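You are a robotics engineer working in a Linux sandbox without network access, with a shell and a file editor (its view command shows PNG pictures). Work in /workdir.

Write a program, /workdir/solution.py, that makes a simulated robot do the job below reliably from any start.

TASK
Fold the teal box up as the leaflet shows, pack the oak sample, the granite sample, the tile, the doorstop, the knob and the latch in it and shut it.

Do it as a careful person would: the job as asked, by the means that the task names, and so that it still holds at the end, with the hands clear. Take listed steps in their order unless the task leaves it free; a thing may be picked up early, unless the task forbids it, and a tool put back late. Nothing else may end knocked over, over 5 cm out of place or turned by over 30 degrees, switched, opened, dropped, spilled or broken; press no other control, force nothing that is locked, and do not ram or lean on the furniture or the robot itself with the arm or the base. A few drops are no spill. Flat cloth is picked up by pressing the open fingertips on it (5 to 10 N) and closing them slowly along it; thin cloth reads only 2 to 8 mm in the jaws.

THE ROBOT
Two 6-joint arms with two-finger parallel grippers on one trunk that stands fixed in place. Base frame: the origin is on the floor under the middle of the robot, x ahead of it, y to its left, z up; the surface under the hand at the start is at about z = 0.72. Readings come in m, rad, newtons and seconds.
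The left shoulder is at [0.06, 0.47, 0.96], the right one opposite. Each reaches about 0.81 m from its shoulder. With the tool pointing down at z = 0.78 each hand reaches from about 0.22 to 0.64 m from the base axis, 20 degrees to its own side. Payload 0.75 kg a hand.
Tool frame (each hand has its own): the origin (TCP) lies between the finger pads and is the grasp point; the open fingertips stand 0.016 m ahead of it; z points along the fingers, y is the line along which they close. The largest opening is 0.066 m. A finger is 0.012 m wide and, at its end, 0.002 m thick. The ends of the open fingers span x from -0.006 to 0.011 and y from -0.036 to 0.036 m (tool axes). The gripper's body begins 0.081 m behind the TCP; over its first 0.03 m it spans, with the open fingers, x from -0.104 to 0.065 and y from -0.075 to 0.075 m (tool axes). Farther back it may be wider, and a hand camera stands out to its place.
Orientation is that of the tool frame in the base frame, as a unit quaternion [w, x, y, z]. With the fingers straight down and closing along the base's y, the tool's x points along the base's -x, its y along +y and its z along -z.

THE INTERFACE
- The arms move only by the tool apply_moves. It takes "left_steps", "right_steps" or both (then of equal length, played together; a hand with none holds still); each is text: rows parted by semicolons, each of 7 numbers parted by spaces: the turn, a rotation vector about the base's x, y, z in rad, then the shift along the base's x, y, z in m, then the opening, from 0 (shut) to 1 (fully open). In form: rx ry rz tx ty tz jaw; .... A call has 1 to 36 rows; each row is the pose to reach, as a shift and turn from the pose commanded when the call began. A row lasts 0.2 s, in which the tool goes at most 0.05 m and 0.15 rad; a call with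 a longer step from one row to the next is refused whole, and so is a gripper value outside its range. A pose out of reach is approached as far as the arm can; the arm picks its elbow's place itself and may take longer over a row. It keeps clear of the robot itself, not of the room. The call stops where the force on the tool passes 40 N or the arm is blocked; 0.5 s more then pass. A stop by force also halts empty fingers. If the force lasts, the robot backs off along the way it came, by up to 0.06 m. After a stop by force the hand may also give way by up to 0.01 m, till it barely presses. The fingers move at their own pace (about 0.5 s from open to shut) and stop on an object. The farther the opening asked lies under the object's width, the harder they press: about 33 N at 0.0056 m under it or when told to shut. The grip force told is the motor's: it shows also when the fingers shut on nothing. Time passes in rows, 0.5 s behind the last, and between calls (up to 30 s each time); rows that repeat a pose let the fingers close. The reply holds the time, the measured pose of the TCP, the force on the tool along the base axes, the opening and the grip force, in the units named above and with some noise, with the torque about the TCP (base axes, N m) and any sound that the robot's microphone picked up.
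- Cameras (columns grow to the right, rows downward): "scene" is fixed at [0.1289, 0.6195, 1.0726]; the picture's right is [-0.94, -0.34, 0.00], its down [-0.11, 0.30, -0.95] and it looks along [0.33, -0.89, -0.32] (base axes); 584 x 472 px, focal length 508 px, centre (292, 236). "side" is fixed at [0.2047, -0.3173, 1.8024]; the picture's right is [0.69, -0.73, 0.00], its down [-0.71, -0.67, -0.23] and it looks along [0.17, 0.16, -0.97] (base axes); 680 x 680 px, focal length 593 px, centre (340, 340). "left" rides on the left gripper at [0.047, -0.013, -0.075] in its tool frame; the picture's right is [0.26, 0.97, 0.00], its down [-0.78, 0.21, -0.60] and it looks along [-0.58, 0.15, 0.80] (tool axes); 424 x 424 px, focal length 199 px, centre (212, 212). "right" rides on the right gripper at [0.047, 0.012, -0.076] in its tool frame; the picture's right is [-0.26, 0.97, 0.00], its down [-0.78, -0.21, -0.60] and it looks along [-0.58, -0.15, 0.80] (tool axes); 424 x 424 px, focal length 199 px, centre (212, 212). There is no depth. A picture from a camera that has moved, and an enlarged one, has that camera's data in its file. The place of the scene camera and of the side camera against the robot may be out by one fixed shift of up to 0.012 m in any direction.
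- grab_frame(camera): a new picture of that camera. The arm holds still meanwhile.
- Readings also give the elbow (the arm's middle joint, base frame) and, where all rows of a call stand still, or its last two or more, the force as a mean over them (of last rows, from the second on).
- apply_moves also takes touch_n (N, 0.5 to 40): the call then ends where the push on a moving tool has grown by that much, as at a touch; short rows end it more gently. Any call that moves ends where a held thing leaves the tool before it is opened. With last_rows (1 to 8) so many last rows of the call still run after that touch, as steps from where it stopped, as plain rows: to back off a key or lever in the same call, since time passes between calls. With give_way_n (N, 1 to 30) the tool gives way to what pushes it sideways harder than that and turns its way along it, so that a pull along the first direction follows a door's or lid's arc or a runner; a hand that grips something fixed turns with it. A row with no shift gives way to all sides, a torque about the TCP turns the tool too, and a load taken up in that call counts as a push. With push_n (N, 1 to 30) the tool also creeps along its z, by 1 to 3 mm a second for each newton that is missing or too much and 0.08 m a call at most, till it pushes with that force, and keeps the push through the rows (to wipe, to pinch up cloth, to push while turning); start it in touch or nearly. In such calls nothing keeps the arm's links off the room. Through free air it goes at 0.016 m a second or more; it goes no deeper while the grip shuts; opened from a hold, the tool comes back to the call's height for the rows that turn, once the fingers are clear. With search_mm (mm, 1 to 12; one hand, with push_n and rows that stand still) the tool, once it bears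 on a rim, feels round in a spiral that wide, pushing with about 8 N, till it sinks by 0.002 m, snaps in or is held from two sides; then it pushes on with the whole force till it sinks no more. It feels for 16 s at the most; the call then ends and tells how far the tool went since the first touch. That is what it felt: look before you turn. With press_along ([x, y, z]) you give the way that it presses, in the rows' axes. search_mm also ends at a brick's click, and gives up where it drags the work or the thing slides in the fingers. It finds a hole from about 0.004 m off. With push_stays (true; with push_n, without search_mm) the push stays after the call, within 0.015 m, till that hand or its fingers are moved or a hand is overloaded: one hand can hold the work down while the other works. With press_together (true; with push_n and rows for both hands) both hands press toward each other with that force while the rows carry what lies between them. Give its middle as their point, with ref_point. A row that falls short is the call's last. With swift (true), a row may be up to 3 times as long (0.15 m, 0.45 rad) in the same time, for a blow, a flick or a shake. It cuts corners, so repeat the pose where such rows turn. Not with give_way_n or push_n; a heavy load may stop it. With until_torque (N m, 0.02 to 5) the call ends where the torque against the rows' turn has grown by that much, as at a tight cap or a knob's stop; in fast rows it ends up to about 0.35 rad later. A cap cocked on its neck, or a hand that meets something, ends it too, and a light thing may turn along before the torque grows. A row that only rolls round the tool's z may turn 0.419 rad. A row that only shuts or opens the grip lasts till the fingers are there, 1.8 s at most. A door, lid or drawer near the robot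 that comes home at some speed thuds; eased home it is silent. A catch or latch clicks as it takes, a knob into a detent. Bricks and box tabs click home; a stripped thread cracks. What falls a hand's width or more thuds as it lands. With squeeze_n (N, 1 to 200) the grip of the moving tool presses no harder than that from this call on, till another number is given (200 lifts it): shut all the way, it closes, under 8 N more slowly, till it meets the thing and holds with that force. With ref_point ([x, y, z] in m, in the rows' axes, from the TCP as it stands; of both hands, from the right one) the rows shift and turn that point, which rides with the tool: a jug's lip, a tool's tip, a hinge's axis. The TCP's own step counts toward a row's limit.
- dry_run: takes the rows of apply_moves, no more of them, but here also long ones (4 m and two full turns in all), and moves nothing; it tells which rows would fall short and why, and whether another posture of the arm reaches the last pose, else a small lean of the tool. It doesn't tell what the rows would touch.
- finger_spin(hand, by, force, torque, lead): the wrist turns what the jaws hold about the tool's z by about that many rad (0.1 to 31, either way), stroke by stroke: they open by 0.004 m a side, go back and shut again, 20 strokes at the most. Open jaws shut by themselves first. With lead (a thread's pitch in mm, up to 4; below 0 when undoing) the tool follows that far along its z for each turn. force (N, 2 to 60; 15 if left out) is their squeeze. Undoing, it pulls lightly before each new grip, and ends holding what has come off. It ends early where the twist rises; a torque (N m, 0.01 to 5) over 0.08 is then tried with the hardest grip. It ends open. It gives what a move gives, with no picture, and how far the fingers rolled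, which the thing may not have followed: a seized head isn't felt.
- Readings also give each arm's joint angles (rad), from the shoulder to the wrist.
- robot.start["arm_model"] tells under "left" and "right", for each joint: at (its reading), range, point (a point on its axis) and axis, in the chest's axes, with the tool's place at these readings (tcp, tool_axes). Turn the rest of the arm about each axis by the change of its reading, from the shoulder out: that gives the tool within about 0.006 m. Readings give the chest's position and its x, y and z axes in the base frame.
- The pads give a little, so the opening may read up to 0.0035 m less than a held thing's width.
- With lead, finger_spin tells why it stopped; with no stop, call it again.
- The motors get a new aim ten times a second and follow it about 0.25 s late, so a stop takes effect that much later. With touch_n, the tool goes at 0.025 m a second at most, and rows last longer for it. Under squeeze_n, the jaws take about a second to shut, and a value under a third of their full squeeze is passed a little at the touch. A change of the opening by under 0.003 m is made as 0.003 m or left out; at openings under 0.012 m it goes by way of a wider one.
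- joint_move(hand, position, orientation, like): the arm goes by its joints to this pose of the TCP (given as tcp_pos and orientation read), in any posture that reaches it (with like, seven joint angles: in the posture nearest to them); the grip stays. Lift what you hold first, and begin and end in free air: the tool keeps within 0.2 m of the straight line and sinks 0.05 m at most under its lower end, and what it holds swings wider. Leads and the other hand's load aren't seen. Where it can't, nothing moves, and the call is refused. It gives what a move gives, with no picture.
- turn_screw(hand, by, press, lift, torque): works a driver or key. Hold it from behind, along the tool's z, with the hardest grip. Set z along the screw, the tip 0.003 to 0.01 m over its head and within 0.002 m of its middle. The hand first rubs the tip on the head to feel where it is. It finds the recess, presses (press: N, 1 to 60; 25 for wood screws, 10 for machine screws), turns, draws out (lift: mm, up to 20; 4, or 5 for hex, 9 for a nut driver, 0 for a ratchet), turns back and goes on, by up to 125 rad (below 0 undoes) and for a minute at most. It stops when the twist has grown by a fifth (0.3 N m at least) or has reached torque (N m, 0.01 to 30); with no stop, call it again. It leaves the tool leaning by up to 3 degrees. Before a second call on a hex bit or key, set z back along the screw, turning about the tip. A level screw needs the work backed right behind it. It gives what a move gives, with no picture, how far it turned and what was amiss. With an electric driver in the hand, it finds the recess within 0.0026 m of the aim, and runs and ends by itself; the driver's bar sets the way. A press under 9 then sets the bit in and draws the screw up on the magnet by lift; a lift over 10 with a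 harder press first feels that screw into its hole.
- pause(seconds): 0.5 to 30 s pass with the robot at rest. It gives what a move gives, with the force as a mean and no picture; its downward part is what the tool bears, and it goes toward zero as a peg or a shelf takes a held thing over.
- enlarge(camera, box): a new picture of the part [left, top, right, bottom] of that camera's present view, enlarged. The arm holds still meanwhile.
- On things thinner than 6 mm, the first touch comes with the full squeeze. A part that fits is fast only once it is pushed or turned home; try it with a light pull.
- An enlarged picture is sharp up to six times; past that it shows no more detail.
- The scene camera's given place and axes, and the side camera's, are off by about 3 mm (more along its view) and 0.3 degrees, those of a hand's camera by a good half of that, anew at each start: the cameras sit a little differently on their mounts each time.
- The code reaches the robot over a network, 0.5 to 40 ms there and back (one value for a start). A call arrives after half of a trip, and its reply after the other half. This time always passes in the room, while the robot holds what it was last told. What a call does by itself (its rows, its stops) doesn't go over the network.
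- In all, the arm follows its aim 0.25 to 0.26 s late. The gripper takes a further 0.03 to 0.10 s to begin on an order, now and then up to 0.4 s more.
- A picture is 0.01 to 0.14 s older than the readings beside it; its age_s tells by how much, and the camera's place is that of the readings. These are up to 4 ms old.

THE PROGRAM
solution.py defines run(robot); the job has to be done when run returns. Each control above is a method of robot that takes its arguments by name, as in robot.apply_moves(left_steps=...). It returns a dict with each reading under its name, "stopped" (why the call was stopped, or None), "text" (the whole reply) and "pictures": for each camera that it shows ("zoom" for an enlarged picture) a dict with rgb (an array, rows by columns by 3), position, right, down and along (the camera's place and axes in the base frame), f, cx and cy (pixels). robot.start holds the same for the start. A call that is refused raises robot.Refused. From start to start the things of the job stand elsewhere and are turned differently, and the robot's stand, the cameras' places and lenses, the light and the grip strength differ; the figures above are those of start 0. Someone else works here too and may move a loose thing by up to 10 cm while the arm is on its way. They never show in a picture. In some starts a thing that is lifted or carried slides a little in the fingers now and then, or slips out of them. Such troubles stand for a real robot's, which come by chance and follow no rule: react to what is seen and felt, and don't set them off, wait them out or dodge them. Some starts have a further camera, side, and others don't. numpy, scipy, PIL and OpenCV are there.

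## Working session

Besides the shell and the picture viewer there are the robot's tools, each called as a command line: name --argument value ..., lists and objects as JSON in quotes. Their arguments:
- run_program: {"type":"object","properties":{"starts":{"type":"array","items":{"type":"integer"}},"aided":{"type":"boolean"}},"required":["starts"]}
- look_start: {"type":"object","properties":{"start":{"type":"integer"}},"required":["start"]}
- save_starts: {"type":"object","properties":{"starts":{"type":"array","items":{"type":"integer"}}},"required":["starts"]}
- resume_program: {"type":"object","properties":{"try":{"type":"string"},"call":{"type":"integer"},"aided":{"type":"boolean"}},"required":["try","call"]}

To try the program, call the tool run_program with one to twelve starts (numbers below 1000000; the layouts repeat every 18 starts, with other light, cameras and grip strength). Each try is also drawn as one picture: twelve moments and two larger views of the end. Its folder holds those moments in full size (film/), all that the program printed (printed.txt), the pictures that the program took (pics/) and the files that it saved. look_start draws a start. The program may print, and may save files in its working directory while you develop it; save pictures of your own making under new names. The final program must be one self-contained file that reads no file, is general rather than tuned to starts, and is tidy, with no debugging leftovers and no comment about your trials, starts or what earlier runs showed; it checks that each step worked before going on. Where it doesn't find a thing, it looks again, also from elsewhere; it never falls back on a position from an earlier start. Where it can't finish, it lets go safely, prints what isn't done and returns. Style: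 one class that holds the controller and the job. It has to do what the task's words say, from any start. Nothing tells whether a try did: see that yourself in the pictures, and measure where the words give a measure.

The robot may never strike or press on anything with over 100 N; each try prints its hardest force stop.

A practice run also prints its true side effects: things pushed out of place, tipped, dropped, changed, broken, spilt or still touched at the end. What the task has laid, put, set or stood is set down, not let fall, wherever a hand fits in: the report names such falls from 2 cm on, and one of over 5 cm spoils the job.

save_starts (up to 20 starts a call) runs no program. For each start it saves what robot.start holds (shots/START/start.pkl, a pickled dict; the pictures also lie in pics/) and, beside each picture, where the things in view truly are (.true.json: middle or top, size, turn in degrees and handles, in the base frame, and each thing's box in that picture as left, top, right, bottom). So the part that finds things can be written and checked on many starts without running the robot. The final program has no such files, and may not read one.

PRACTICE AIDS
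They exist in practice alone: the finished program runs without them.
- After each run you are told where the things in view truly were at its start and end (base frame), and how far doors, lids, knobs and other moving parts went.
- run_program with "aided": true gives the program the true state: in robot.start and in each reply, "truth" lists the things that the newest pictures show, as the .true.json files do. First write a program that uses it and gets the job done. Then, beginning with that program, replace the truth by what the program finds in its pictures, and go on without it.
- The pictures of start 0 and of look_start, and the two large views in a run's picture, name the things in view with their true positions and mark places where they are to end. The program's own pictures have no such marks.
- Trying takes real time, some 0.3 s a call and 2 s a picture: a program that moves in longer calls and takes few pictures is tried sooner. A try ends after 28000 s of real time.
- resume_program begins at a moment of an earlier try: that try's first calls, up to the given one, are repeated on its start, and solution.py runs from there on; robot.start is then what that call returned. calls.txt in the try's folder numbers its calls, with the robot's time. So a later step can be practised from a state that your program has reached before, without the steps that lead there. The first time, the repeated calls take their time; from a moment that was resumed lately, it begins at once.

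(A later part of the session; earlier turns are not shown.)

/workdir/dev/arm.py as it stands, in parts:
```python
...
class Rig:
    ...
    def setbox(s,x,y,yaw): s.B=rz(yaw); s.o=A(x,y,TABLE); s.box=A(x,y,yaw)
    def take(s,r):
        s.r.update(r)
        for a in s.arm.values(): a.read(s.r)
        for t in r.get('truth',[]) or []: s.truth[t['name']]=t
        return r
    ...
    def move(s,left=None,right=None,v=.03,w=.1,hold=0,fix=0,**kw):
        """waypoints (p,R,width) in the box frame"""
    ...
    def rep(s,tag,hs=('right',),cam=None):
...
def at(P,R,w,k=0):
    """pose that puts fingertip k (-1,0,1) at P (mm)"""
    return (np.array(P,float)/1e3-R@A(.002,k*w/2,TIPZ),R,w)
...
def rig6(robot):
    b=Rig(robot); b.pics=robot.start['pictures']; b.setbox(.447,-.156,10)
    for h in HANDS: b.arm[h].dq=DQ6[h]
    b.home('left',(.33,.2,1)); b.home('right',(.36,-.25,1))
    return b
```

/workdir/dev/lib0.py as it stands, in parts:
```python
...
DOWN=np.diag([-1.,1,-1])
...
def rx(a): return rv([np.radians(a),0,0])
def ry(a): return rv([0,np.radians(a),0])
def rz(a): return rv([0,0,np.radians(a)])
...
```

run_program --starts '[6]' --aided true

```text
start 6: the program ran to its end; ended at 28 s after 21 calls; force stops 0; side effects: none; picture: runs/014_start6/film.png
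truly, at the start (base frame, m): teal box middle [0.447, -0.156, 0.721], turned -170.0 degrees; oak sample middle [0.268, 0.173, 0.729], turned -67.0 degrees; teal box inside top [0.447, -0.158, 0.723], turned -170.0 degrees; granite sample middle [0.565, 0.218, 0.729], turned -100.0 degrees; tile middle [0.437, 0.289, 0.729], turned 39.0 degrees; doorstop middle [0.36, 0.123, 0.731], turned -65.0 degrees; knob middle [0.588, 0.107, 0.731], turned -72.0 degrees; latch middle [0.464, 0.148, 0.73], turned 172.0 degrees; teal box right front ear middle [0.306, -0.051, 0.721], turned to -0.0 degrees (shut 90.0, open 0.0); teal box right side middle [0.327, -0.177, 0.721], turned to 0.0 degrees (shut 90.0, open 0.0); teal box front wall middle [0.425, -0.032, 0.721], turned to -0.0 degrees (shut 90.0, open 0.0); teal box wall top middle [0.421, -0.004, 0.721], turned to -0.0 degrees (shut 90.0, open 0.0); teal box inner wall middle [0.416, 0.023, 0.721], turned to 0.0 degrees (shut 90.0, open 0.0); teal box right back ear middle [0.349, -0.301, 0.721], turned to 0.0 degrees (shut 90.0, open 0.0); teal box back wall middle [0.468, -0.281, 0.721], turned to -0.0 degrees (shut 90.0, open 0.0); teal box left front ear middle [0.544, -0.01, 0.721], turned to -0.0 degrees (shut 90.0, open 0.0)
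truly, at the end (base frame, m): teal box middle [0.446, -0.155, 0.722], turned -170.0 degrees; oak sample middle [0.268, 0.173, 0.729], turned -67.0 degrees; teal box inside top [0.446, -0.157, 0.723], turned -170.0 degrees; granite sample middle [0.565, 0.218, 0.729], turned -100.0 degrees; tile middle [0.437, 0.289, 0.729], turned 39.0 degrees; doorstop middle [0.36, 0.123, 0.731], turned -65.0 degrees; knob middle [0.588, 0.107, 0.731], turned -72.0 degrees; latch middle [0.464, 0.148, 0.73], turned 172.0 degrees; teal box right side middle [0.327, -0.176, 0.722], turned to 0.1 degrees (shut 90.0, open 0.0); teal box right back ear middle [0.348, -0.3, 0.722], turned to 0.1 degrees (shut 90.0, open 0.0); teal box right front ear middle [0.305, -0.05, 0.722], turned to 0.1 degrees (shut 90.0, open 0.0); teal box back wall middle [0.468, -0.279, 0.722], turned to 0.0 degrees (shut 90.0, open 0.0); teal box front wall middle [0.424, -0.031, 0.722], turned to 0.0 degrees (shut 90.0, open 0.0); teal box wall top middle [0.42, -0.003, 0.722], turned to 0.0 degrees (shut 90.0, open 0.0); teal box inner wall middle [0.415, 0.024, 0.722], turned to 0.0 degrees (shut 90.0, open 0.0); teal box left side middle [0.565, -0.134, 0.722], turned to 0.0 degrees (shut 90.0, open 0.0)
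truly, parts that move: teal box right front ear turns from 90 (shut) to 0 (open) degrees: -0 at the start, -0 to 0.1 on the way, 0.1 at the end; teal box right side turns from 90 (shut) to 0 (open) degrees: 0 at the start, 0 to 0.1 on the way, 0.1 at the end; teal box front wall turns from 90 (shut) to 0 (open) degrees: -0 at the start, -0 to -0 on the way, 0 at the end; teal box wall top turns from 90 (shut) to 0 (open) degrees: -0 at the start, -0 to -0 on the way, 0 at the end; teal box inner wall turns from 90 (shut) to 0 (open) degrees: 0 at the start, 0 to 0 on the way, 0 at the end; teal box right back ear turns from 90 (shut) to 0 (open) degrees: 0 at the start, 0 to 0.1 on the way, 0.1 at the end; teal box back wall turns from 90 (shut) to 0 (open) degrees: -0 at the start, -0 to -0 on the way, 0 at the end; teal box left front ear turns from 90 (shut) to 0 (open) degrees: -0 at the start, -0 to -0 on the way, -0 at the end
[R] r tips [[-82.5, 0.2, 8.4], [-148.3, 0.1, 5.8]] e=[ 0.5  0.1 -0.8] F=[2. 0. 2.] g=0.1 {}[([0.0, 0.0, 1.0], 0, 0)]
[z6] r tips [[-84.2, -1.2, 4.7], [-150.1, -1.4, 2.7]] e=[-1.2 -1.3 -1.2] F=[-2. -2.  2.] g=0.1 {}[([0.0, 0.0, 1.0], 0, 0)]
[z4] r tips [[-83.8, -1.0, 3.0], [-149.6, -1.1, 0.7]] e=[-0.8 -1.  -1. ] F=[-3. -2.  3.] g=0.1 {}[([0.0, 0.0, 1.0], 0, 0)]
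[z3] r tips [[-83.6, -0.8, 3.0], [-149.4, -0.9, 0.7]] e=[-0.5 -0.8  0. ] F=[-3. -2.  4.] g=0.0 {}[([0.0, 0.0, 1.0], 0, 0)]
[z2] r tips [[-82.8, -0.2, 2.9], [-148.3, -0.0, 0.6]] e=[ 0.4 -0.1  0.9] F=[-6. -4.  7.] g=0.1 {}[([0.0, 0.0, 1.0], 0, 0)]
[z1] r tips [[-82.4, 0.0, 2.9], [-148.0, 0.2, 0.6]] e=[0.7 0.2 1.9] F=[-6. -4. 12.] g=0.1 {}[([0.0, 0.0, 1.0], 0, 0)]
[w63] r tips [[-82.3, 0.1, 2.9], [-147.9, 0.4, 0.6]] e=[0.8 0.2 1.8] F=[-5. -4.  9.] g=0.1 {}[([0.0, 0.0, 1.0], 0, 0)]
[w61] r tips [[-82.9, 0.7, 3.0], [-144.5, 1.0, 0.5]] e=[2.1 0.8 1.8] F=[-2. -1.  4.] g=0.1 {}[([0.0, 1.0, 1.0], 0, 0)]
[t1 w61.8] r tips [[-82.8, 0.7, 2.9], [-144.6, 0.4, 3.2]] e=[2.1 0.5 1.5] F=[-1. -1.  5.] g=1.1 {}[([0.0, 1.0, 1.0], 0, 0)]
[t4 w58.9] r tips [[-83.9, 0.7, 3.0], [-142.7, 0.4, 6.7]] e=[2.8 0.5 1.8] F=[-2. -2.  8.] g=0.2 {}[([0.0, 0.0, 1.0], 0, 0)]
[t8 w59.1] r tips [[-83.9, 0.6, 3.4], [-142.5, 0.4, 11.0]] e=[3.  0.4 2.2] F=[-2. -2.  6.] g=0.8 {}[([0.0, 0.0, 1.0], 0, 0)]
[t12 w55.9] r tips [[-85.2, 0.6, 3.3], [-139.9, 0.4, 14.5]] e=[3.6 0.4 2. ] F=[-2. -2.  8.] g=0.0 {}[([-1.0, 0.0, 1.0], 0, 0)]
[t16 w55.9] r tips [[-86.0, 0.2, 3.5], [-139.9, 0.1, 18.2]] e=[2.9 0.2 2.2] F=[-1. -1.  6.] g=0.4 {}[([-1.0, 0.0, 1.0], 0, 0)]
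[t20 w55.9] r tips [[-86.1, 0.0, 3.0], [-138.8, 0.2, 21.6]] e=[3.2 0.  1.9] F=[-2. -2.  7.] g=0.1 {}[([-2.0, 0.0, 1.0], 0, 0)]
[t25 w52.9] r tips [[-87.4, -0.1, 3.3], [-135.6, -0.0, 25.0]] e=[ 3.6 -0.2  1.8] F=[-2. -2.  8.] g=0.1 {}[([-2.0, 0.0, 1.0], 0, 0)]
[t30 w52.9] r tips [[-88.0, -0.2, 3.4], [-134.0, -0.3, 29.5]] e=[ 3.4 -0.3  2.3] F=[-2. -2.  6.] g=0.1 {}[([-3.0, 1.0, 1.0], 0, 0)]
[open] r tips [[-86.7, -0.4, 4.2], [-143.7, -0.4, 37.3]] e=[-0.6 -0.5  1.3] F=[ 6.  3. -3.] g=0.0 {}[([-1.0, 1.0, 2.0], 0, 0)]
[wait] r tips [[-86.8, -0.6, 4.7], [-143.8, -0.6, 37.8]] e=[-0.8 -0.6  1.8] F=[ 4.  2. -3.] g=0.1 {}[([-1.0, 1.0, 2.0], 0, 0)]
```

```bash
cd /workdir/dev; cat > e9.py <<'E'
def run(robot):
    b=rig6(robot); a=b.arm['right']
    R0=rz(90)@DOWN   # tool y = -X ; k=-1 inner finger
    def P(t,w,x=-83,z=3,y=0,wg=62.5): 
        p,R,_=at((x,y,z),ry(t)@R0,wg/1e3,-1); return p,R,w/1e3
    b.move(right=[P(-2,65.9,z=100),P(-2,65.9,z=9)],fix=2)
    b.move(right=P(-2,65.9,z=0),v=.003); b.rep('z')
    b.move(right=P(-2,0,z=0),squeeze_n=5,hold=2); b.rep('sq w%.1f'%(a.width*1e3))
    for i,t in enumerate((1,4,8,12,16,20,25,30)):
        b.move(right=P(t,0,z=0),w=.03); b.rep('t%d w%.1f'%(t,a.width*1e3))
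    b.move(right=P(30,65.9,z=3)); b.rep('open')
    b.take(robot.pause(seconds=3)); b.rep('wait')
E
./mk lib0.py kin0.py arm.py e9.py
```

```text
(no output)
```

run_program --starts '[6]' --aided true

```text
start 6: the program ran to its end; ended at 30 s after 17 calls; force stops 0; side effects: none; picture: runs/015_start6/film.png
truly, at the start (base frame, m): teal box middle [0.447, -0.156, 0.721], turned -170.0 degrees; oak sample middle [0.268, 0.173, 0.729], turned -67.0 degrees; teal box inside top [0.447, -0.158, 0.723], turned -170.0 degrees; granite sample middle [0.565, 0.218, 0.729], turned -100.0 degrees; tile middle [0.437, 0.289, 0.729], turned 39.0 degrees; doorstop middle [0.36, 0.123, 0.731], turned -65.0 degrees; knob middle [0.588, 0.107, 0.731], turned -72.0 degrees; latch middle [0.464, 0.148, 0.73], turned 172.0 degrees; teal box right front ear middle [0.306, -0.051, 0.721], turned to -0.0 degrees (shut 90.0, open 0.0); teal box right side middle [0.327, -0.177, 0.721], turned to 0.0 degrees (shut 90.0, open 0.0); teal box front wall middle [0.425, -0.032, 0.721], turned to -0.0 degrees (shut 90.0, open 0.0); teal box wall top middle [0.421, -0.004, 0.721], turned to -0.0 degrees (shut 90.0, open 0.0); teal box inner wall middle [0.416, 0.023, 0.721], turned to 0.0 degrees (shut 90.0, open 0.0); teal box right back ear middle [0.349, -0.301, 0.721], turned to 0.0 degrees (shut 90.0, open 0.0); teal box back wall middle [0.468, -0.281, 0.721], turned to -0.0 degrees (shut 90.0, open 0.0); teal box left front ear middle [0.544, -0.01, 0.721], turned to -0.0 degrees (shut 90.0, open 0.0)
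truly, at the end (base frame, m): teal box middle [0.449, -0.155, 0.722], turned -171.0 degrees; oak sample middle [0.268, 0.173, 0.729], turned -67.0 degrees; teal box inside top [0.45, -0.156, 0.723], turned -171.0 degrees; granite sample middle [0.565, 0.218, 0.729], turned -100.0 degrees; tile middle [0.437, 0.289, 0.729], turned 39.0 degrees; doorstop middle [0.36, 0.123, 0.731], turned -65.0 degrees; knob middle [0.588, 0.107, 0.731], turned -72.0 degrees; latch middle [0.464, 0.148, 0.73], turned 172.0 degrees; teal box right side middle [0.33, -0.174, 0.722], turned to 0.8 degrees (shut 90.0, open 0.0); teal box right back ear middle [0.351, -0.298, 0.722], turned to 0.0 degrees (shut 90.0, open 0.0); teal box right front ear middle [0.309, -0.049, 0.722], turned to 0.0 degrees (shut 90.0, open 0.0); teal box back wall middle [0.47, -0.279, 0.722], turned to 0.0 degrees (shut 90.0, open 0.0); teal box front wall middle [0.429, -0.03, 0.722], turned to 0.2 degrees (shut 90.0, open 0.0); teal box wall top middle [0.424, -0.002, 0.722], turned to -0.0 degrees (shut 90.0, open 0.0); teal box inner wall middle [0.42, 0.025, 0.722], turned to -0.0 degrees (shut 90.0, open 0.0); teal box left side middle [0.569, -0.135, 0.722], turned to 0.0 degrees (shut 90.0, open 0.0)
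truly, parts that move: teal box right front ear turns from 90 (shut) to 0 (open) degrees: -0 at the start, -0 to -0 on the way, 0 at the end; teal box right side turns from 90 (shut) to 0 (open) degrees: 0 at the start, 0 to 1.4 on the way, 0.8 at the end; teal box front wall turns from 90 (shut) to 0 (open) degrees: -0 at the start, -0 to 0.2 on the way, 0.2 at the end; teal box wall top turns from 90 (shut) to 0 (open) degrees: -0 at the start, -0 to -0 on the way, -0 at the end; teal box inner wall turns from 90 (shut) to 0 (open) degrees: 0 at the start, 0 to 0 on the way, -0 at the end; teal box right back ear turns from 90 (shut) to 0 (open) degrees: 0 at the start, 0 to 0 on the way, 0 at the end; teal box back wall turns from 90 (shut) to 0 (open) degrees: -0 at the start, -0 to -0 on the way, 0 at the end; teal box left front ear turns from 90 (shut) to 0 (open) degrees: -0 at the start, -0 to -0 on the way, -0 at the end
[z] r tips [[-79.8, 0.4, 3.2], [-145.3, 0.6, 0.7]] e=[1.6 0.5 3. ] F=[-5. -4.  9.] g=0.1 {}[([1.0, -0.0, 1.0], 0, 0)]
[sq w61.3] r tips [[-79.9, 1.3, 3.1], [-141.2, 1.7, 0.4]] e=[3.6 1.4 2.8] F=[-4. -2. 10.] g=3.3 {}[([2.0, 1.0, 1.0], -1, 0)]
[t1 w57.8] r tips [[-83.2, 1.6, 3.1], [-141.0, 1.5, 3.8]] e=[2.1 1.5 2.9] F=[-4. -1.  6.] g=4.0 {'right side': 1.4}[([3.0, 0.0, 1.0], -1, 0)]
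[t4 w43.2] r tips [[-89.5, 0.6, 3.0], [-132.6, 0.6, 5.7]] e=[3.  0.5 2.2] F=[-3. -2.  4.] g=0.1 {'right side': 1.1}[([1.0, 1.0, 1.0], 0, 0)]
[t8 w25.7] r tips [[-101.5, -0.5, 3.2], [-127.0, -0.5, 6.7]] e=[-0.3 -0.5  0.6] F=[-4. -2.  2.] g=0.5 {'right side': 1.0}[([-1.0, 0.0, 1.0], 0, 0)]
[t12 w10.8] r tips [[-109.7, -0.2, 5.5], [-120.3, -0.2, 7.7]] e=[-1.5 -0.2  0.2] F=[-4. -2.  3.] g=0.3 {'right side': 0.8}[([-2.0, 0.0, 2.0], 0, 0)]
[t16 w0.0] r tips [[-114.1, -0.0, 8.0], [-114.1, -0.0, 8.0]] e=[-1.1 -0.  -0.6] F=[-5. -3.  2.] g=10.4 {'right side': 0.8}[([-2.0, 0.0, 2.0], 0, 0)]
[t20 w0.0] r tips [[-113.9, 0.3, 10.4], [-113.9, 0.3, 10.4]] e=[-1.6  0.3 -0.3] F=[-4. -3.  2.] g=10.4 {'right side': 0.8}[([-2.0, 0.0, 2.0], 0, 0)]
[t25 w0.0] r tips [[-112.3, -0.3, 12.0], [-112.3, -0.3, 12.0]] e=[-1.  -0.3 -1.2] F=[-4. -3.  3.] g=10.3 {'right side': 0.8}[([-2.0, 0.0, 2.0], 0, 0)]
[t30 w0.0] r tips [[-111.7, -1.1, 15.1], [-111.7, -1.1, 15.1]] e=[-1.7 -1.1 -0.5] F=[-6. -2.  2.] g=9.6 {'right side': 0.8}[([-2.0, 0.0, 2.0], 0, 0)]
[open] r tips [[-82.9, 1.0, 3.8], [-139.4, 1.2, 36.5]] e=[-1.   1.1  1.5] F=[ 5.  3. -2.] g=0.2 {'right side': 0.8}[([2.0, 1.0, 1.0], -1, 0)]
[wait] r tips [[-82.5, 0.0, 4.1], [-139.3, 0.0, 36.9]] e=[-0.8 -0.1  1.9] F=[ 5.  3. -3.] g=0.0 {'right side': 0.8}[([2.0, 1.0, 2.0], -1, 0)]
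```

```bash
cd /workdir/dev; cat > e9.py <<'E'
def run(robot):
    b=rig6(robot); a=b.arm['right']
    R0=rz(90)@DOWN   # tool y = -X ; k=-1 inner finger
    def P(t,w,x=-85,z=3,y=0,wg=62.5): 
        p,R,_=at((x,y,z),ry(t)@R0,wg/1e3,-1); return p,R,w/1e3
    for sq,zz in((8,-2),(14,-3),(22,-3)):
        T=b.truth['teal box']; b.setbox(*T['centre'][:2],T['yaw']+180)
        b.move(right=[P(-2.5,65.9,z=30),P(-2.5,65.9,z=9)],fix=2)
        b.move(right=P(-2.5,65.9,z=zz),v=.003); b.rep('z')
        b.move(right=P(-2.5,0,z=zz),squeeze_n=sq,hold=2); b.rep('sq w%.1f'%(a.width*1e3))
        for i,t in enumerate((-1.5,-.5,.5,1.5,3,5,8,12,16,20,25,30)):
            b.move(right=P(t,0,z=zz),w=.008 if t<9 else .02); b.rep('t%.1f w%.1f'%(t,a.width*1e3))
            if a.width<.04: break
        b.move(right=[P(t,65.9,z=5),P(t,65.9,z=30)]); b.rep('open')
        if b.truth['teal box right side']['now']>3: break
    b.take(robot.pause(seconds=3)); b.rep('wait')
E
./mk lib0.py kin0.py arm.py e9.py
```

```text
(no output)
```

run_program --starts '[6]' --aided true

```text
start 6: the program ran to its end; ended at 68 s after 38 calls; force stops 0; side effects: none; picture: runs/016_start6/film.png
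truly, at the start (base frame, m): teal box middle [0.447, -0.156, 0.721], turned -170.0 degrees; oak sample middle [0.268, 0.173, 0.729], turned -67.0 degrees; teal box inside top [0.447, -0.158, 0.723], turned -170.0 degrees; granite sample middle [0.565, 0.218, 0.729], turned -100.0 degrees; tile middle [0.437, 0.289, 0.729], turned 39.0 degrees; doorstop middle [0.36, 0.123, 0.731], turned -65.0 degrees; knob middle [0.588, 0.107, 0.731], turned -72.0 degrees; latch middle [0.464, 0.148, 0.73], turned 172.0 degrees; teal box right front ear middle [0.306, -0.051, 0.721], turned to -0.0 degrees (shut 90.0, open 0.0); teal box right side middle [0.327, -0.177, 0.721], turned to 0.0 degrees (shut 90.0, open 0.0); teal box front wall middle [0.425, -0.032, 0.721], turned to -0.0 degrees (shut 90.0, open 0.0); teal box wall top middle [0.421, -0.004, 0.721], turned to -0.0 degrees (shut 90.0, open 0.0); teal box inner wall middle [0.416, 0.023, 0.721], turned to 0.0 degrees (shut 90.0, open 0.0); teal box right back ear middle [0.349, -0.301, 0.721], turned to 0.0 degrees (shut 90.0, open 0.0); teal box back wall middle [0.468, -0.281, 0.721], turned to -0.0 degrees (shut 90.0, open 0.0); teal box left front ear middle [0.544, -0.01, 0.721], turned to -0.0 degrees (shut 90.0, open 0.0)
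truly, at the end (base frame, m): teal box middle [0.483, -0.146, 0.722], turned -174.0 degrees; oak sample middle [0.268, 0.173, 0.729], turned -67.0 degrees; teal box inside top [0.484, -0.148, 0.723], turned -174.0 degrees; granite sample middle [0.565, 0.218, 0.729], turned -100.0 degrees; tile middle [0.437, 0.289, 0.729], turned 39.0 degrees; doorstop middle [0.36, 0.123, 0.731], turned -65.0 degrees; knob middle [0.588, 0.107, 0.731], turned -72.0 degrees; latch middle [0.464, 0.148, 0.73], turned 172.0 degrees; teal box right side middle [0.363, -0.159, 0.721], turned to -0.0 degrees (shut 90.0, open 0.0); teal box right back ear middle [0.376, -0.284, 0.722], turned to 0.4 degrees (shut 90.0, open 0.0); teal box right front ear middle [0.35, -0.032, 0.722], turned to 0.1 degrees (shut 90.0, open 0.0); teal box back wall middle [0.496, -0.272, 0.722], turned to -0.0 degrees (shut 90.0, open 0.0); teal box front wall middle [0.471, -0.021, 0.722], turned to 0.0 degrees (shut 90.0, open 0.0); teal box wall top middle [0.468, 0.007, 0.722], turned to -0.0 degrees (shut 90.0, open 0.0); teal box inner wall middle [0.465, 0.034, 0.722], turned to -0.0 degrees (shut 90.0, open 0.0); teal box right lid wing middle [0.398, -0.407, 0.722], turned to 0.0 degrees (shut 90.0, open 0.0)
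truly, parts that move: teal box right front ear turns from 90 (shut) to 0 (open) degrees: -0 at the start, -0 to 0.1 on the way, 0.1 at the end; teal box right side turns from 90 (shut) to 0 (open) degrees: 0 at the start, 0 to 11.3 on the way, -0 at the end; teal box front wall turns from 90 (shut) to 0 (open) degrees: -0 at the start, -0 to 0.1 on the way, 0 at the end; teal box wall top turns from 90 (shut) to 0 (open) degrees: -0 at the start, -0 to -0 on the way, -0 at the end; teal box inner wall turns from 90 (shut) to 0 (open) degrees: 0 at the start, 0 to 0 on the way, -0 at the end; teal box right back ear turns from 90 (shut) to 0 (open) degrees: 0 at the start, 0 to 0.4 on the way, 0.4 at the end; teal box back wall turns from 90 (shut) to 0 (open) degrees: -0 at the start, -0 to -0 on the way, -0 at the end; teal box left front ear turns from 90 (shut) to 0 (open) degrees: -0 at the start, -0 to -0 on the way, -0 at the end
tips [[-83.2, -1.2, 30.2], [-147.7, -1.6, 43.6]] e=[ 0.  -1.3  0.4] F=[ 4.  2. -3.] g=0.0 {}[([8.0, 3.0, 2.0], -1, 0)]
[z] r tips [[-82.5, 0.4, 2.9], [-147.6, 1.0, -0.1]] e=[1.2 0.6 5.8] F=[-11.  -7.  21.] g=0.1 {}[([1.0, 1.0, 1.0], 0, 0)]
[sq w56.7] r tips [[-84.5, 1.8, 3.1], [-141.2, 1.9, 0.0]] e=[3.2 1.7 5.9] F=[-6. -4. 20.] g=12.9 {}[([2.0, 2.0, 1.0], 0, 0)]
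[t-1.5 w56.7] r tips [[-84.4, 1.7, 3.1], [-141.1, 1.8, 0.9]] e=[3.3 1.7 5.8] F=[-5. -5. 16.] g=12.7 {'right side': 1.0}[([2.0, 2.0, 1.0], 0, 0)]
[t-0.5 w56.7] r tips [[-84.6, 1.7, 3.1], [-141.3, 1.8, 2.0]] e=[3.2 1.6 5.8] F=[-5. -4. 15.] g=12.6 {'right side': 2.2}[([2.0, 2.0, 1.0], 0, 0)]
[t0.5 w54.3] r tips [[-86.5, 2.1, 3.1], [-140.8, 1.9, 3.3]] e=[2.6 1.9 6. ] F=[-7. -5. 16.] g=13.3 {'right side': 3.5}[([2.0, 2.0, 1.0], 0, 0)]
[t1.5 w54.3] r tips [[-86.5, 2.1, 3.1], [-140.8, 1.9, 3.8]] e=[2.4 1.9 5.7] F=[-6. -3. 12.] g=12.8 {'right side': 4.2}[([2.0, 2.0, 1.0], 0, 0)]
[t3.0 w54.3] r tips [[-86.4, 2.1, 3.1], [-140.7, 1.9, 5.4]] e=[2.5 2.  5.6] F=[-5. -3. 14.] g=12.9 {'right side': 5.9}[([2.0, 2.0, 1.0], 0, 0)]
[t5.0 w54.3] r tips [[-86.2, 2.1, 3.0], [-140.3, 1.9, 7.1]] e=[2.7 1.8 5.4] F=[-5. -3. 13.] g=12.4 {'right side': 8.1}[([3.0, 2.0, 1.0], 0, 0)]
[t8.0 w54.0] r tips [[-86.4, 2.1, 3.1], [-140.0, 1.9, 10.0]] e=[2.6 1.9 5.2] F=[-5. -4. 12.] g=11.0 {'right side': 11.3}[([3.0, 2.0, 1.0], 0, 0)]
[t12.0 w30.5] r tips [[-95.7, 1.1, 3.2], [-125.6, 0.9, 9.2]] e=[4.7 0.8 2.8] F=[ 1. -1.  8.] g=0.0 {}[([-1.0, 2.0, 1.0], 0, 0)]
[open] r tips [[-84.3, -2.0, 29.0], [-148.7, -2.0, 42.8]] e=[-0.9 -2.  -0.6] F=[ 4.  3. -3.] g=0.1 {}[([8.0, 4.0, 2.0], -1, 0)]
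[z] r tips [[-83.4, 0.7, 3.0], [-149.2, 0.5, -0.1]] e=[-0.1  0.5  5.8] F=[-7. -6. 21.] g=0.0 {}[([0.0, 0.0, 2.0], 0, 0)]
[sq w49.4] r tips [[-89.7, 2.9, 2.9], [-139.0, 2.7, 0.3]] e=[1.8 2.7 6. ] F=[-7. -5. 16.] g=19.0 {'right side': 0.4}[([5.0, -1.0, 1.0], 0, 0)]
[t-1.5 w45.6] r tips [[-91.3, 3.4, 2.8], [-136.8, 3.3, 1.0]] e=[2.  3.3 5.7] F=[-6. -3. 16.] g=19.3 {'right side': 1.3}[([7.0, 0.0, 1.0], -1, 0)]
[t-0.5 w23.8] r tips [[-104.8, 4.8, 2.8], [-128.6, 4.7, 2.5]] e=[-0.5  4.6  5.9] F=[-7. -1. 18.] g=3.9 {'right back ear': 0.4}[([15.0, -0.0, 2.0], -1, 0)]
[open] r tips [[-84.9, -1.3, 28.7], [-150.8, -1.7, 28.2]] e=[-1.5 -1.5 -1.3] F=[ 4.  3. -3.] g=0.1 {'right back ear': 0.4}[([22.0, -2.0, 2.0], -2, 0)]
[wait] r tips [[-85.1, -1.7, 29.1], [-151.0, -2.1, 28.6]] e=[-1.8 -1.9 -0.9] F=[ 3.  3. -3.] g=0.1 {'right back ear': 0.4}[([22.0, -2.0, 2.0], -2, 0)]
```

```bash
cd /workdir; head -14 runs/016_start6/printed.txt | cut -c1-200
```

```text
[z] r tips [[-81.5, 1.5, 3.0], [-147.3, 1.0, -0.2]] e=[1.7 1.3 4.7] F=[-4. -2. 15.] g=0.3 {}[([0.0, 0.0, 2.0], 0, 0)]
[sq w58.3] r tips [[-84.9, 2.8, 3.1], [-143.1, 2.1, 0.2]] e=[2.1 2.4 5. ] F=[-4. -3. 12.] g=8.5 {}[([1.0, 1.0, 1.0], 0, 0)]
[t-1.5 w58.3] r tips [[-84.8, 2.9, 3.3], [-143.0, 2.1, 0.8]] e=[2.1 2.4 4.9] F=[-5. -4. 11.] g=9.0 {'right side': 0.7}[([1.0, 1.0, 1.0], 0, 0)]
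[t-0.5 w58.3] r tips [[-85.1, 2.9, 3.0], [-143.3, 2.2, 1.8]] e=[1.9 2.5 4.7] F=[-6. -4. 14.] g=8.0 {'right side': 2.1}[([1.0, 1.0, 1.0], 0, 0)]
[t0.5 w58.3] r tips [[-84.7, 2.8, 3.0], [-143.0, 2.1, 2.9]] e=[2.2 2.4 4.7] F=[-6. -4. 13.] g=8.3 {'right side': 3.4}[([1.0, 1.0, 1.0], 0, 0)]
[t1.5 w58.1] r tips [[-84.9, 2.9, 3.1], [-143.0, 2.3, 4.1]] e=[2.1 2.5 4.8] F=[-5. -3.  9.] g=7.5 {'right side': 4.6}[([1.0, 1.0, 1.0], 0, 0)]
[t3.0 w58.1] r tips [[-84.6, 3.0, 3.1], [-142.7, 2.4, 5.6]] e=[2.4 2.6 4.8] F=[-5. -3.  9.] g=7.5 {'right side': 6.4}[([1.0, 1.0, 1.0], 0, 0)]
[t5.0 w57.8] r tips [[-85.0, 2.8, 3.0], [-142.6, 2.1, 7.6]] e=[2.2 2.4 4.6] F=[-7. -4. 13.] g=7.2 {'right side': 8.9}[([1.0, 1.0, 1.0], 0, 0)]
[t8.0 w44.0] r tips [[-89.5, 2.6, 3.3], [-133.1, 2.4, 8.9]] e=[4.5 2.4 3.8] F=[-0. -1.  6.] g=0.6 {}[([-2.0, 1.0, 1.0], 0, 0)]
[t12.0 w26.7] r tips [[-99.4, 1.3, 3.2], [-125.6, 1.3, 8.6]] e=[3.  1.2 1.4] F=[-3. -2.  4.] g=1.2 {}[([-6.0, 1.0, 1.0], 0, 0)]
[open] r tips [[-83.2, -1.2, 30.2], [-147.7, -1.6, 43.6]] e=[ 0.  -1.3  0.4] F=[ 4.  2. -3.] g=0.0 {}[([8.0, 3.0, 2.0], -1, 0)]
[z] r tips [[-82.5, 0.4, 2.9], [-147.6, 1.0, -0.1]] e=[1.2 0.6 5.8] F=[-11.  -7.  21.] g=0.1 {}[([1.0, 1.0, 1.0], 0, 0)]
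[sq w56.7] r tips [[-84.5, 1.8, 3.1], [-141.2, 1.9, 0.0]] e=[3.2 1.7 5.9] F=[-6. -4. 20.] g=12.9 {}[([2.0, 2.0, 1.0], 0, 0)]
[t-1.5 w56.7] r tips [[-84.4, 1.7, 3.1], [-141.1, 1.8, 0.9]] e=[3.3 1.7 5.8] F=[-5. -5. 16.] g=12.7 {'right side': 1.0}[([2.0, 2.0, 1.0], 0, 0)]
```

```bash
cd /workdir/dev; cat > e9.py <<'E'
def run(robot):
    b=rig6(robot); a=b.arm['right']
    R0=rz(90)@DOWN   # tool y = -X ; k=-1 inner finger
    def P(t,w,x=-85,z=3,y=0,wg=60): 
        p,R,_=at((x,y,z),ry(t)@R0,wg/1e3,-1); return p,R,w/1e3
    for t in(-7,0):
        b.move(right=[P(t,65.9,z=30,x=-88),P(t,65.9,z=12,x=-88)],fix=2)
        for z in(8,6,4,2,0,-2):
            b.move(right=P(t,65.9,z=z,x=-88),v=.003); b.rep('t%d z%d'%(t,z))
    for sq,zz in((12,-4),):
        b.move(right=[P(-4,65.9,z=30),P(-4,65.9,z=9)],fix=2)
        b.move(right=P(-4,65.9,z=zz),v=.003); b.rep('z')
        b.move(right=P(-4,0,z=zz),squeeze_n=sq,hold=2); b.rep('sq w%.1f'%(a.width*1e3))
        for i,t in enumerate((-2,0,2,4,6,8,10,12,14,16,20,25,30)):
            b.move(right=P(t,0,z=zz),w=.008); b.rep('t%.1f w%.1f'%(t,a.width*1e3))
            if a.width<.04: break
        b.move(right=[P(t,65.9,z=5),P(t,65.9,z=30)]); b.rep('open')
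E
./mk lib0.py kin0.py arm.py e9.py
```

```text
(no output)
```

run_program --starts '[6]' --aided true

```text
start 6: the program ran to its end; ended at 30 s after 28 calls; force stops 1, the hardest at 45 N; side effects: none; picture: runs/017_start6/film.png
truly, at the start (base frame, m): teal box middle [0.447, -0.156, 0.721], turned -170.0 degrees; oak sample middle [0.268, 0.173, 0.729], turned -67.0 degrees; teal box inside top [0.447, -0.158, 0.723], turned -170.0 degrees; granite sample middle [0.565, 0.218, 0.729], turned -100.0 degrees; tile middle [0.437, 0.289, 0.729], turned 39.0 degrees; doorstop middle [0.36, 0.123, 0.731], turned -65.0 degrees; knob middle [0.588, 0.107, 0.731], turned -72.0 degrees; latch middle [0.464, 0.148, 0.73], turned 172.0 degrees; teal box right front ear middle [0.306, -0.051, 0.721], turned to -0.0 degrees (shut 90.0, open 0.0); teal box right side middle [0.327, -0.177, 0.721], turned to 0.0 degrees (shut 90.0, open 0.0); teal box front wall middle [0.425, -0.032, 0.721], turned to -0.0 degrees (shut 90.0, open 0.0); teal box wall top middle [0.421, -0.004, 0.721], turned to -0.0 degrees (shut 90.0, open 0.0); teal box inner wall middle [0.416, 0.023, 0.721], turned to 0.0 degrees (shut 90.0, open 0.0); teal box right back ear middle [0.349, -0.301, 0.721], turned to 0.0 degrees (shut 90.0, open 0.0); teal box back wall middle [0.468, -0.281, 0.721], turned to -0.0 degrees (shut 90.0, open 0.0); teal box left front ear middle [0.544, -0.01, 0.721], turned to -0.0 degrees (shut 90.0, open 0.0)
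truly, at the end (base frame, m): teal box middle [0.464, -0.152, 0.722], turned -172.0 degrees; oak sample middle [0.268, 0.173, 0.729], turned -67.0 degrees; teal box inside top [0.464, -0.154, 0.723], turned -172.0 degrees; granite sample middle [0.565, 0.218, 0.729], turned -100.0 degrees; tile middle [0.437, 0.289, 0.729], turned 39.0 degrees; doorstop middle [0.36, 0.123, 0.731], turned -65.0 degrees; knob middle [0.588, 0.107, 0.731], turned -72.0 degrees; latch middle [0.464, 0.148, 0.73], turned 172.0 degrees; teal box right side middle [0.344, -0.169, 0.722], turned to 0.0 degrees (shut 90.0, open 0.0); teal box right back ear middle [0.361, -0.294, 0.722], turned to 0.1 degrees (shut 90.0, open 0.0); teal box right front ear middle [0.327, -0.043, 0.722], turned to 0.0 degrees (shut 90.0, open 0.0); teal box back wall middle [0.481, -0.277, 0.721], turned to 0.0 degrees (shut 90.0, open 0.0); teal box front wall middle [0.447, -0.027, 0.722], turned to -0.0 degrees (shut 90.0, open 0.0); teal box wall top middle [0.443, 0.0, 0.722], turned to -0.0 degrees (shut 90.0, open 0.0); teal box inner wall middle [0.439, 0.027, 0.722], turned to 0.0 degrees (shut 90.0, open 0.0); teal box right lid wing middle [0.388, -0.416, 0.722], turned to 0.0 degrees (shut 90.0, open 0.0)
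truly, parts that move: teal box right front ear turns from 90 (shut) to 0 (open) degrees: -0 at the start, -0 to -0 on the way, 0 at the end; teal box right side turns from 90 (shut) to 0 (open) degrees: 0 at the start, 0 to 0 on the way, 0 at the end; teal box front wall turns from 90 (shut) to 0 (open) degrees: -0 at the start, -0 to -0 on the way, -0 at the end; teal box wall top turns from 90 (shut) to 0 (open) degrees: -0 at the start, -0 to -0 on the way, -0 at the end; teal box inner wall turns from 90 (shut) to 0 (open) degrees: 0 at the start, 0 to 0 on the way, 0 at the end; teal box right back ear turns from 90 (shut) to 0 (open) degrees: 0 at the start, 0 to 0.1 on the way, 0.1 at the end; teal box back wall turns from 90 (shut) to 0 (open) degrees: -0 at the start, -0 to -0 on the way, 0 at the end; teal box left front ear turns from 90 (shut) to 0 (open) degrees: -0 at the start, -0 to -0 on the way, -0 at the end
[t-7 z8] r tips [[-85.4, -1.0, 8.6], [-150.8, -1.0, 0.6]] e=[-0.3 -1.   0.2] F=[-3. -2.  2.] g=0.1 {}[([0.0, 0.0, 1.0], 0, 0)]
[t-7 z6] r tips [[-85.1, -0.3, 8.4], [-150.5, -0.9, 0.3]] e=[-0.  -0.6  2. ] F=[-5. -4.  6.] g=0.1 {}[([0.0, 0.0, 1.0], 0, 0)]
[t-7 z4] r tips [[-84.9, -0.3, 8.2], [-150.3, -0.9, 0.3]] e=[ 0.1 -0.6  3.9] F=[-9. -6. 16.] g=0.1 {}[([0.0, 0.0, 1.0], 0, 0)]
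[t-7 z2] r tips [[-84.8, -0.1, 8.2], [-150.2, -0.9, 0.3]] e=[ 0.3 -0.6  5.9] F=[-10.  -7.  25.] g=0.3 {}[([0.0, 0.0, 1.0], 0, 0)]
[t-7 z0] r tips [[-84.8, -0.1, 8.2], [-150.2, -0.9, 0.1]] e=[ 0.3 -0.5  7.8] F=[-12.  -8.  29.] g=0.3 {}[([0.0, 0.0, 1.0], 0, 0)]
[t-7 z-2] r tips [[-84.5, 0.3, 7.9], [-149.9, -0.7, -0.2]] e=[ 0.5 -0.3  9.5] F=[-15. -10.  32.] g=0.4 {}[([0.0, 0.0, 1.0], 0, 0)]
[t0 z8] r tips [[-86.0, -0.1, 8.5], [-151.9, 0.0, 8.5]] e=[-0.9 -0.   0.5] F=[-1.  0.  2.] g=0.0 {}[([0.0, 0.0, 1.0], 0, 0)]
[t0 z6] r tips [[-85.0, 0.5, 6.7], [-150.9, 0.7, 6.5]] e=[0.  0.5 0.6] F=[-1.  0.  3.] g=0.0 {}[([0.0, 0.0, 1.0], 0, 0)]
[t0 z4] r tips [[-85.7, 0.3, 4.6], [-151.6, 0.5, 4.4]] e=[-0.7  0.4  0.5] F=[-3. -3.  1.] g=0.0 {}[([0.0, 0.0, 1.0], 0, 0)]
[t0 z2] r tips [[-85.8, -0.1, 3.1], [-151.7, 0.2, 3.1]] e=[-0.8  0.1  1.1] F=[-4. -3.  4.] g=0.1 {}[([0.0, 0.0, 1.0], 0, 0)]
[t0 z0] r tips [[-84.9, 0.4, 3.3], [-150.5, 0.9, 3.1]] e=[0.2 0.6 3.2] F=[-5. -3. 10.] g=0.1 {}[([0.0, 0.0, 1.0], 0, 0)]
[t0 z-2] r tips [[-84.5, 0.9, 3.1], [-149.8, 1.7, 2.8]] e=[0.8 1.2 5. ] F=[-6. -5. 14.] g=0.0 {}[([1.0, -0.0, 1.0], 0, 0)]
[z] r tips [[-84.3, -1.2, 4.0], [-150.0, -2.1, -0.1]] e=[-2.2 -1.6  8. ] F=[-13. -10.  28.] g=0.1 {}[([1.0, 1.0, 2.0], 0, 0)]
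STOP stopped in row 1 (right hand): the force on the tool passed its limit at 45 N (the readings are from after the stop); the commanded pose is now the measured one
[sq w59.7] r tips [[-90.7, -0.0, 3.3], [-150.2, -2.2, 0.0]] e=[0. 0. 0.] F=[-2. -0.  6.] g=1.6 {}[([1.0, 1.0, 2.0], 0, 0)]
[t-2.0 w40.2] r tips [[-92.9, 2.4, 3.2], [-133.0, 2.5, 1.1]] e=[1.8 2.3 7.2] F=[-6. -4.  8.] g=4.4 {}[([11.0, 0.0, 1.0], -2, 0)]
[t0.0 w24.6] r tips [[-100.5, 3.8, 3.2], [-125.1, 3.8, 2.9]] e=[2.  3.7 7.1] F=[-6. -1. 11.] g=1.7 {}[([18.0, -0.0, 2.0], -2, 0)]
[open] r tips [[-78.1, 1.6, 35.9], [-144.0, 1.8, 34.9]] e=[3.8 1.6 5.4] F=[ 3.  3. -3.] g=0.0 {}[([17.0, 1.0, 2.0], -2, 0)]
```

```bash
cd /workdir; cat $(ls -d runs/* | tail -1)/printed.txt | cut -c1-170 | head -16
```

```text
[t-7 z8] r tips [[-85.4, -1.0, 8.6], [-150.8, -1.0, 0.6]] e=[-0.3 -1.   0.2] F=[-3. -2.  2.] g=0.1 {}[([0.0, 0.0, 1.0], 0, 0)]
[t-7 z6] r tips [[-85.1, -0.3, 8.4], [-150.5, -0.9, 0.3]] e=[-0.  -0.6  2. ] F=[-5. -4.  6.] g=0.1 {}[([0.0, 0.0, 1.0], 0, 0)]
[t-7 z4] r tips [[-84.9, -0.3, 8.2], [-150.3, -0.9, 0.3]] e=[ 0.1 -0.6  3.9] F=[-9. -6. 16.] g=0.1 {}[([0.0, 0.0, 1.0], 0, 0)]
[t-7 z2] r tips [[-84.8, -0.1, 8.2], [-150.2, -0.9, 0.3]] e=[ 0.3 -0.6  5.9] F=[-10.  -7.  25.] g=0.3 {}[([0.0, 0.0, 1.0], 0, 0)]
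[t-7 z0] r tips [[-84.8, -0.1, 8.2], [-150.2, -0.9, 0.1]] e=[ 0.3 -0.5  7.8] F=[-12.  -8.  29.] g=0.3 {}[([0.0, 0.0, 1.0], 0, 0)]
[t-7 z-2] r tips [[-84.5, 0.3, 7.9], [-149.9, -0.7, -0.2]] e=[ 0.5 -0.3  9.5] F=[-15. -10.  32.] g=0.4 {}[([0.0, 0.0, 1.0], 0, 0)]
[t0 z8] r tips [[-86.0, -0.1, 8.5], [-151.9, 0.0, 8.5]] e=[-0.9 -0.   0.5] F=[-1.  0.  2.] g=0.0 {}[([0.0, 0.0, 1.0], 0, 0)]
[t0 z6] r tips [[-85.0, 0.5, 6.7], [-150.9, 0.7, 6.5]] e=[0.  0.5 0.6] F=[-1.  0.  3.] g=0.0 {}[([0.0, 0.0, 1.0], 0, 0)]
[t0 z4] r tips [[-85.7, 0.3, 4.6], [-151.6, 0.5, 4.4]] e=[-0.7  0.4  0.5] F=[-3. -3.  1.] g=0.0 {}[([0.0, 0.0, 1.0], 0, 0)]
[t0 z2] r tips [[-85.8, -0.1, 3.1], [-151.7, 0.2, 3.1]] e=[-0.8  0.1  1.1] F=[-4. -3.  4.] g=0.1 {}[([0.0, 0.0, 1.0], 0, 0)]
[t0 z0] r tips [[-84.9, 0.4, 3.3], [-150.5, 0.9, 3.1]] e=[0.2 0.6 3.2] F=[-5. -3. 10.] g=0.1 {}[([0.0, 0.0, 1.0], 0, 0)]
[t0 z-2] r tips [[-84.5, 0.9, 3.1], [-149.8, 1.7, 2.8]] e=[0.8 1.2 5. ] F=[-6. -5. 14.] g=0.0 {}[([1.0, -0.0, 1.0], 0, 0)]
[z] r tips [[-84.3, -1.2, 4.0], [-150.0, -2.1, -0.1]] e=[-2.2 -1.6  8. ] F=[-13. -10.  28.] g=0.1 {}[([1.0, 1.0, 2.0], 0, 0)]
STOP stopped in row 1 (right hand): the force on the tool passed its limit at 45 N (the readings are from after the stop); the commanded pose is now the measured one
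[sq w59.7] r tips [[-90.7, -0.0, 3.3], [-150.2, -2.2, 0.0]] e=[0. 0. 0.] F=[-2. -0.  6.] g=1.6 {}[([1.0, 1.0, 2.0], 0, 0)]
[t-2.0 w40.2] r tips [[-92.9, 2.4, 3.2], [-133.0, 2.5, 1.1]] e=[1.8 2.3 7.2] F=[-6. -4.  8.] g=4.4 {}[([11.0, 0.0, 1.0], -2, 0)]
```

```bash
cd /workdir/dev; cat > e10.py <<'E'
def run(robot):
    b=rig6(robot); a=b.arm['right']
    R0=DOWN   # tool y = +Y ; back ear: k=+1 is the inner finger
    def P(t,w,y=-95,z=3,x=-117,wg=62): 
        p,R,_=at((x,y,z),rx(-t)@R0,wg/1e3,1); return p,R,w/1e3
    zz=-1
    for top in(10,20,30,45):
        T=b.truth['teal box']; b.setbox(*T['centre'][:2],T['yaw']+180)
        t0=max(-2.2,b.truth.get('teal box right back ear',{'now':0})['now']*.9-3)
        b.move(right=[P(t0,65.9,z=30),P(t0,65.9,z=9)],fix=2)
        b.move(right=P(t0,65.9,z=zz),v=.003); b.rep('z')
        b.move(right=P(t0,0,z=zz),squeeze_n=7,hold=2); b.rep('sq w%.1f'%(a.width*1e3))
        for t in np.linspace(t0,top,4)[1:]:
            b.move(right=P(t,0,z=zz),w=.02); b.rep('t%.1f w%.1f'%(t,a.width*1e3))
            if a.width<.04: break
        b.move(right=P(t,65.9,z=zz)); b.rep('open')
        b.move(right=P(t,65.9,z=30)); b.rep('up')
E
./mk lib0.py kin0.py arm.py e10.py; cat > /workdir/dev/last <<'E'
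#!/bin/bash
cat $(ls -d /workdir/runs/* | tail -1)/printed.txt | cut -c1-${1:-190}
E
chmod +x last
```

```text
(no output)
```

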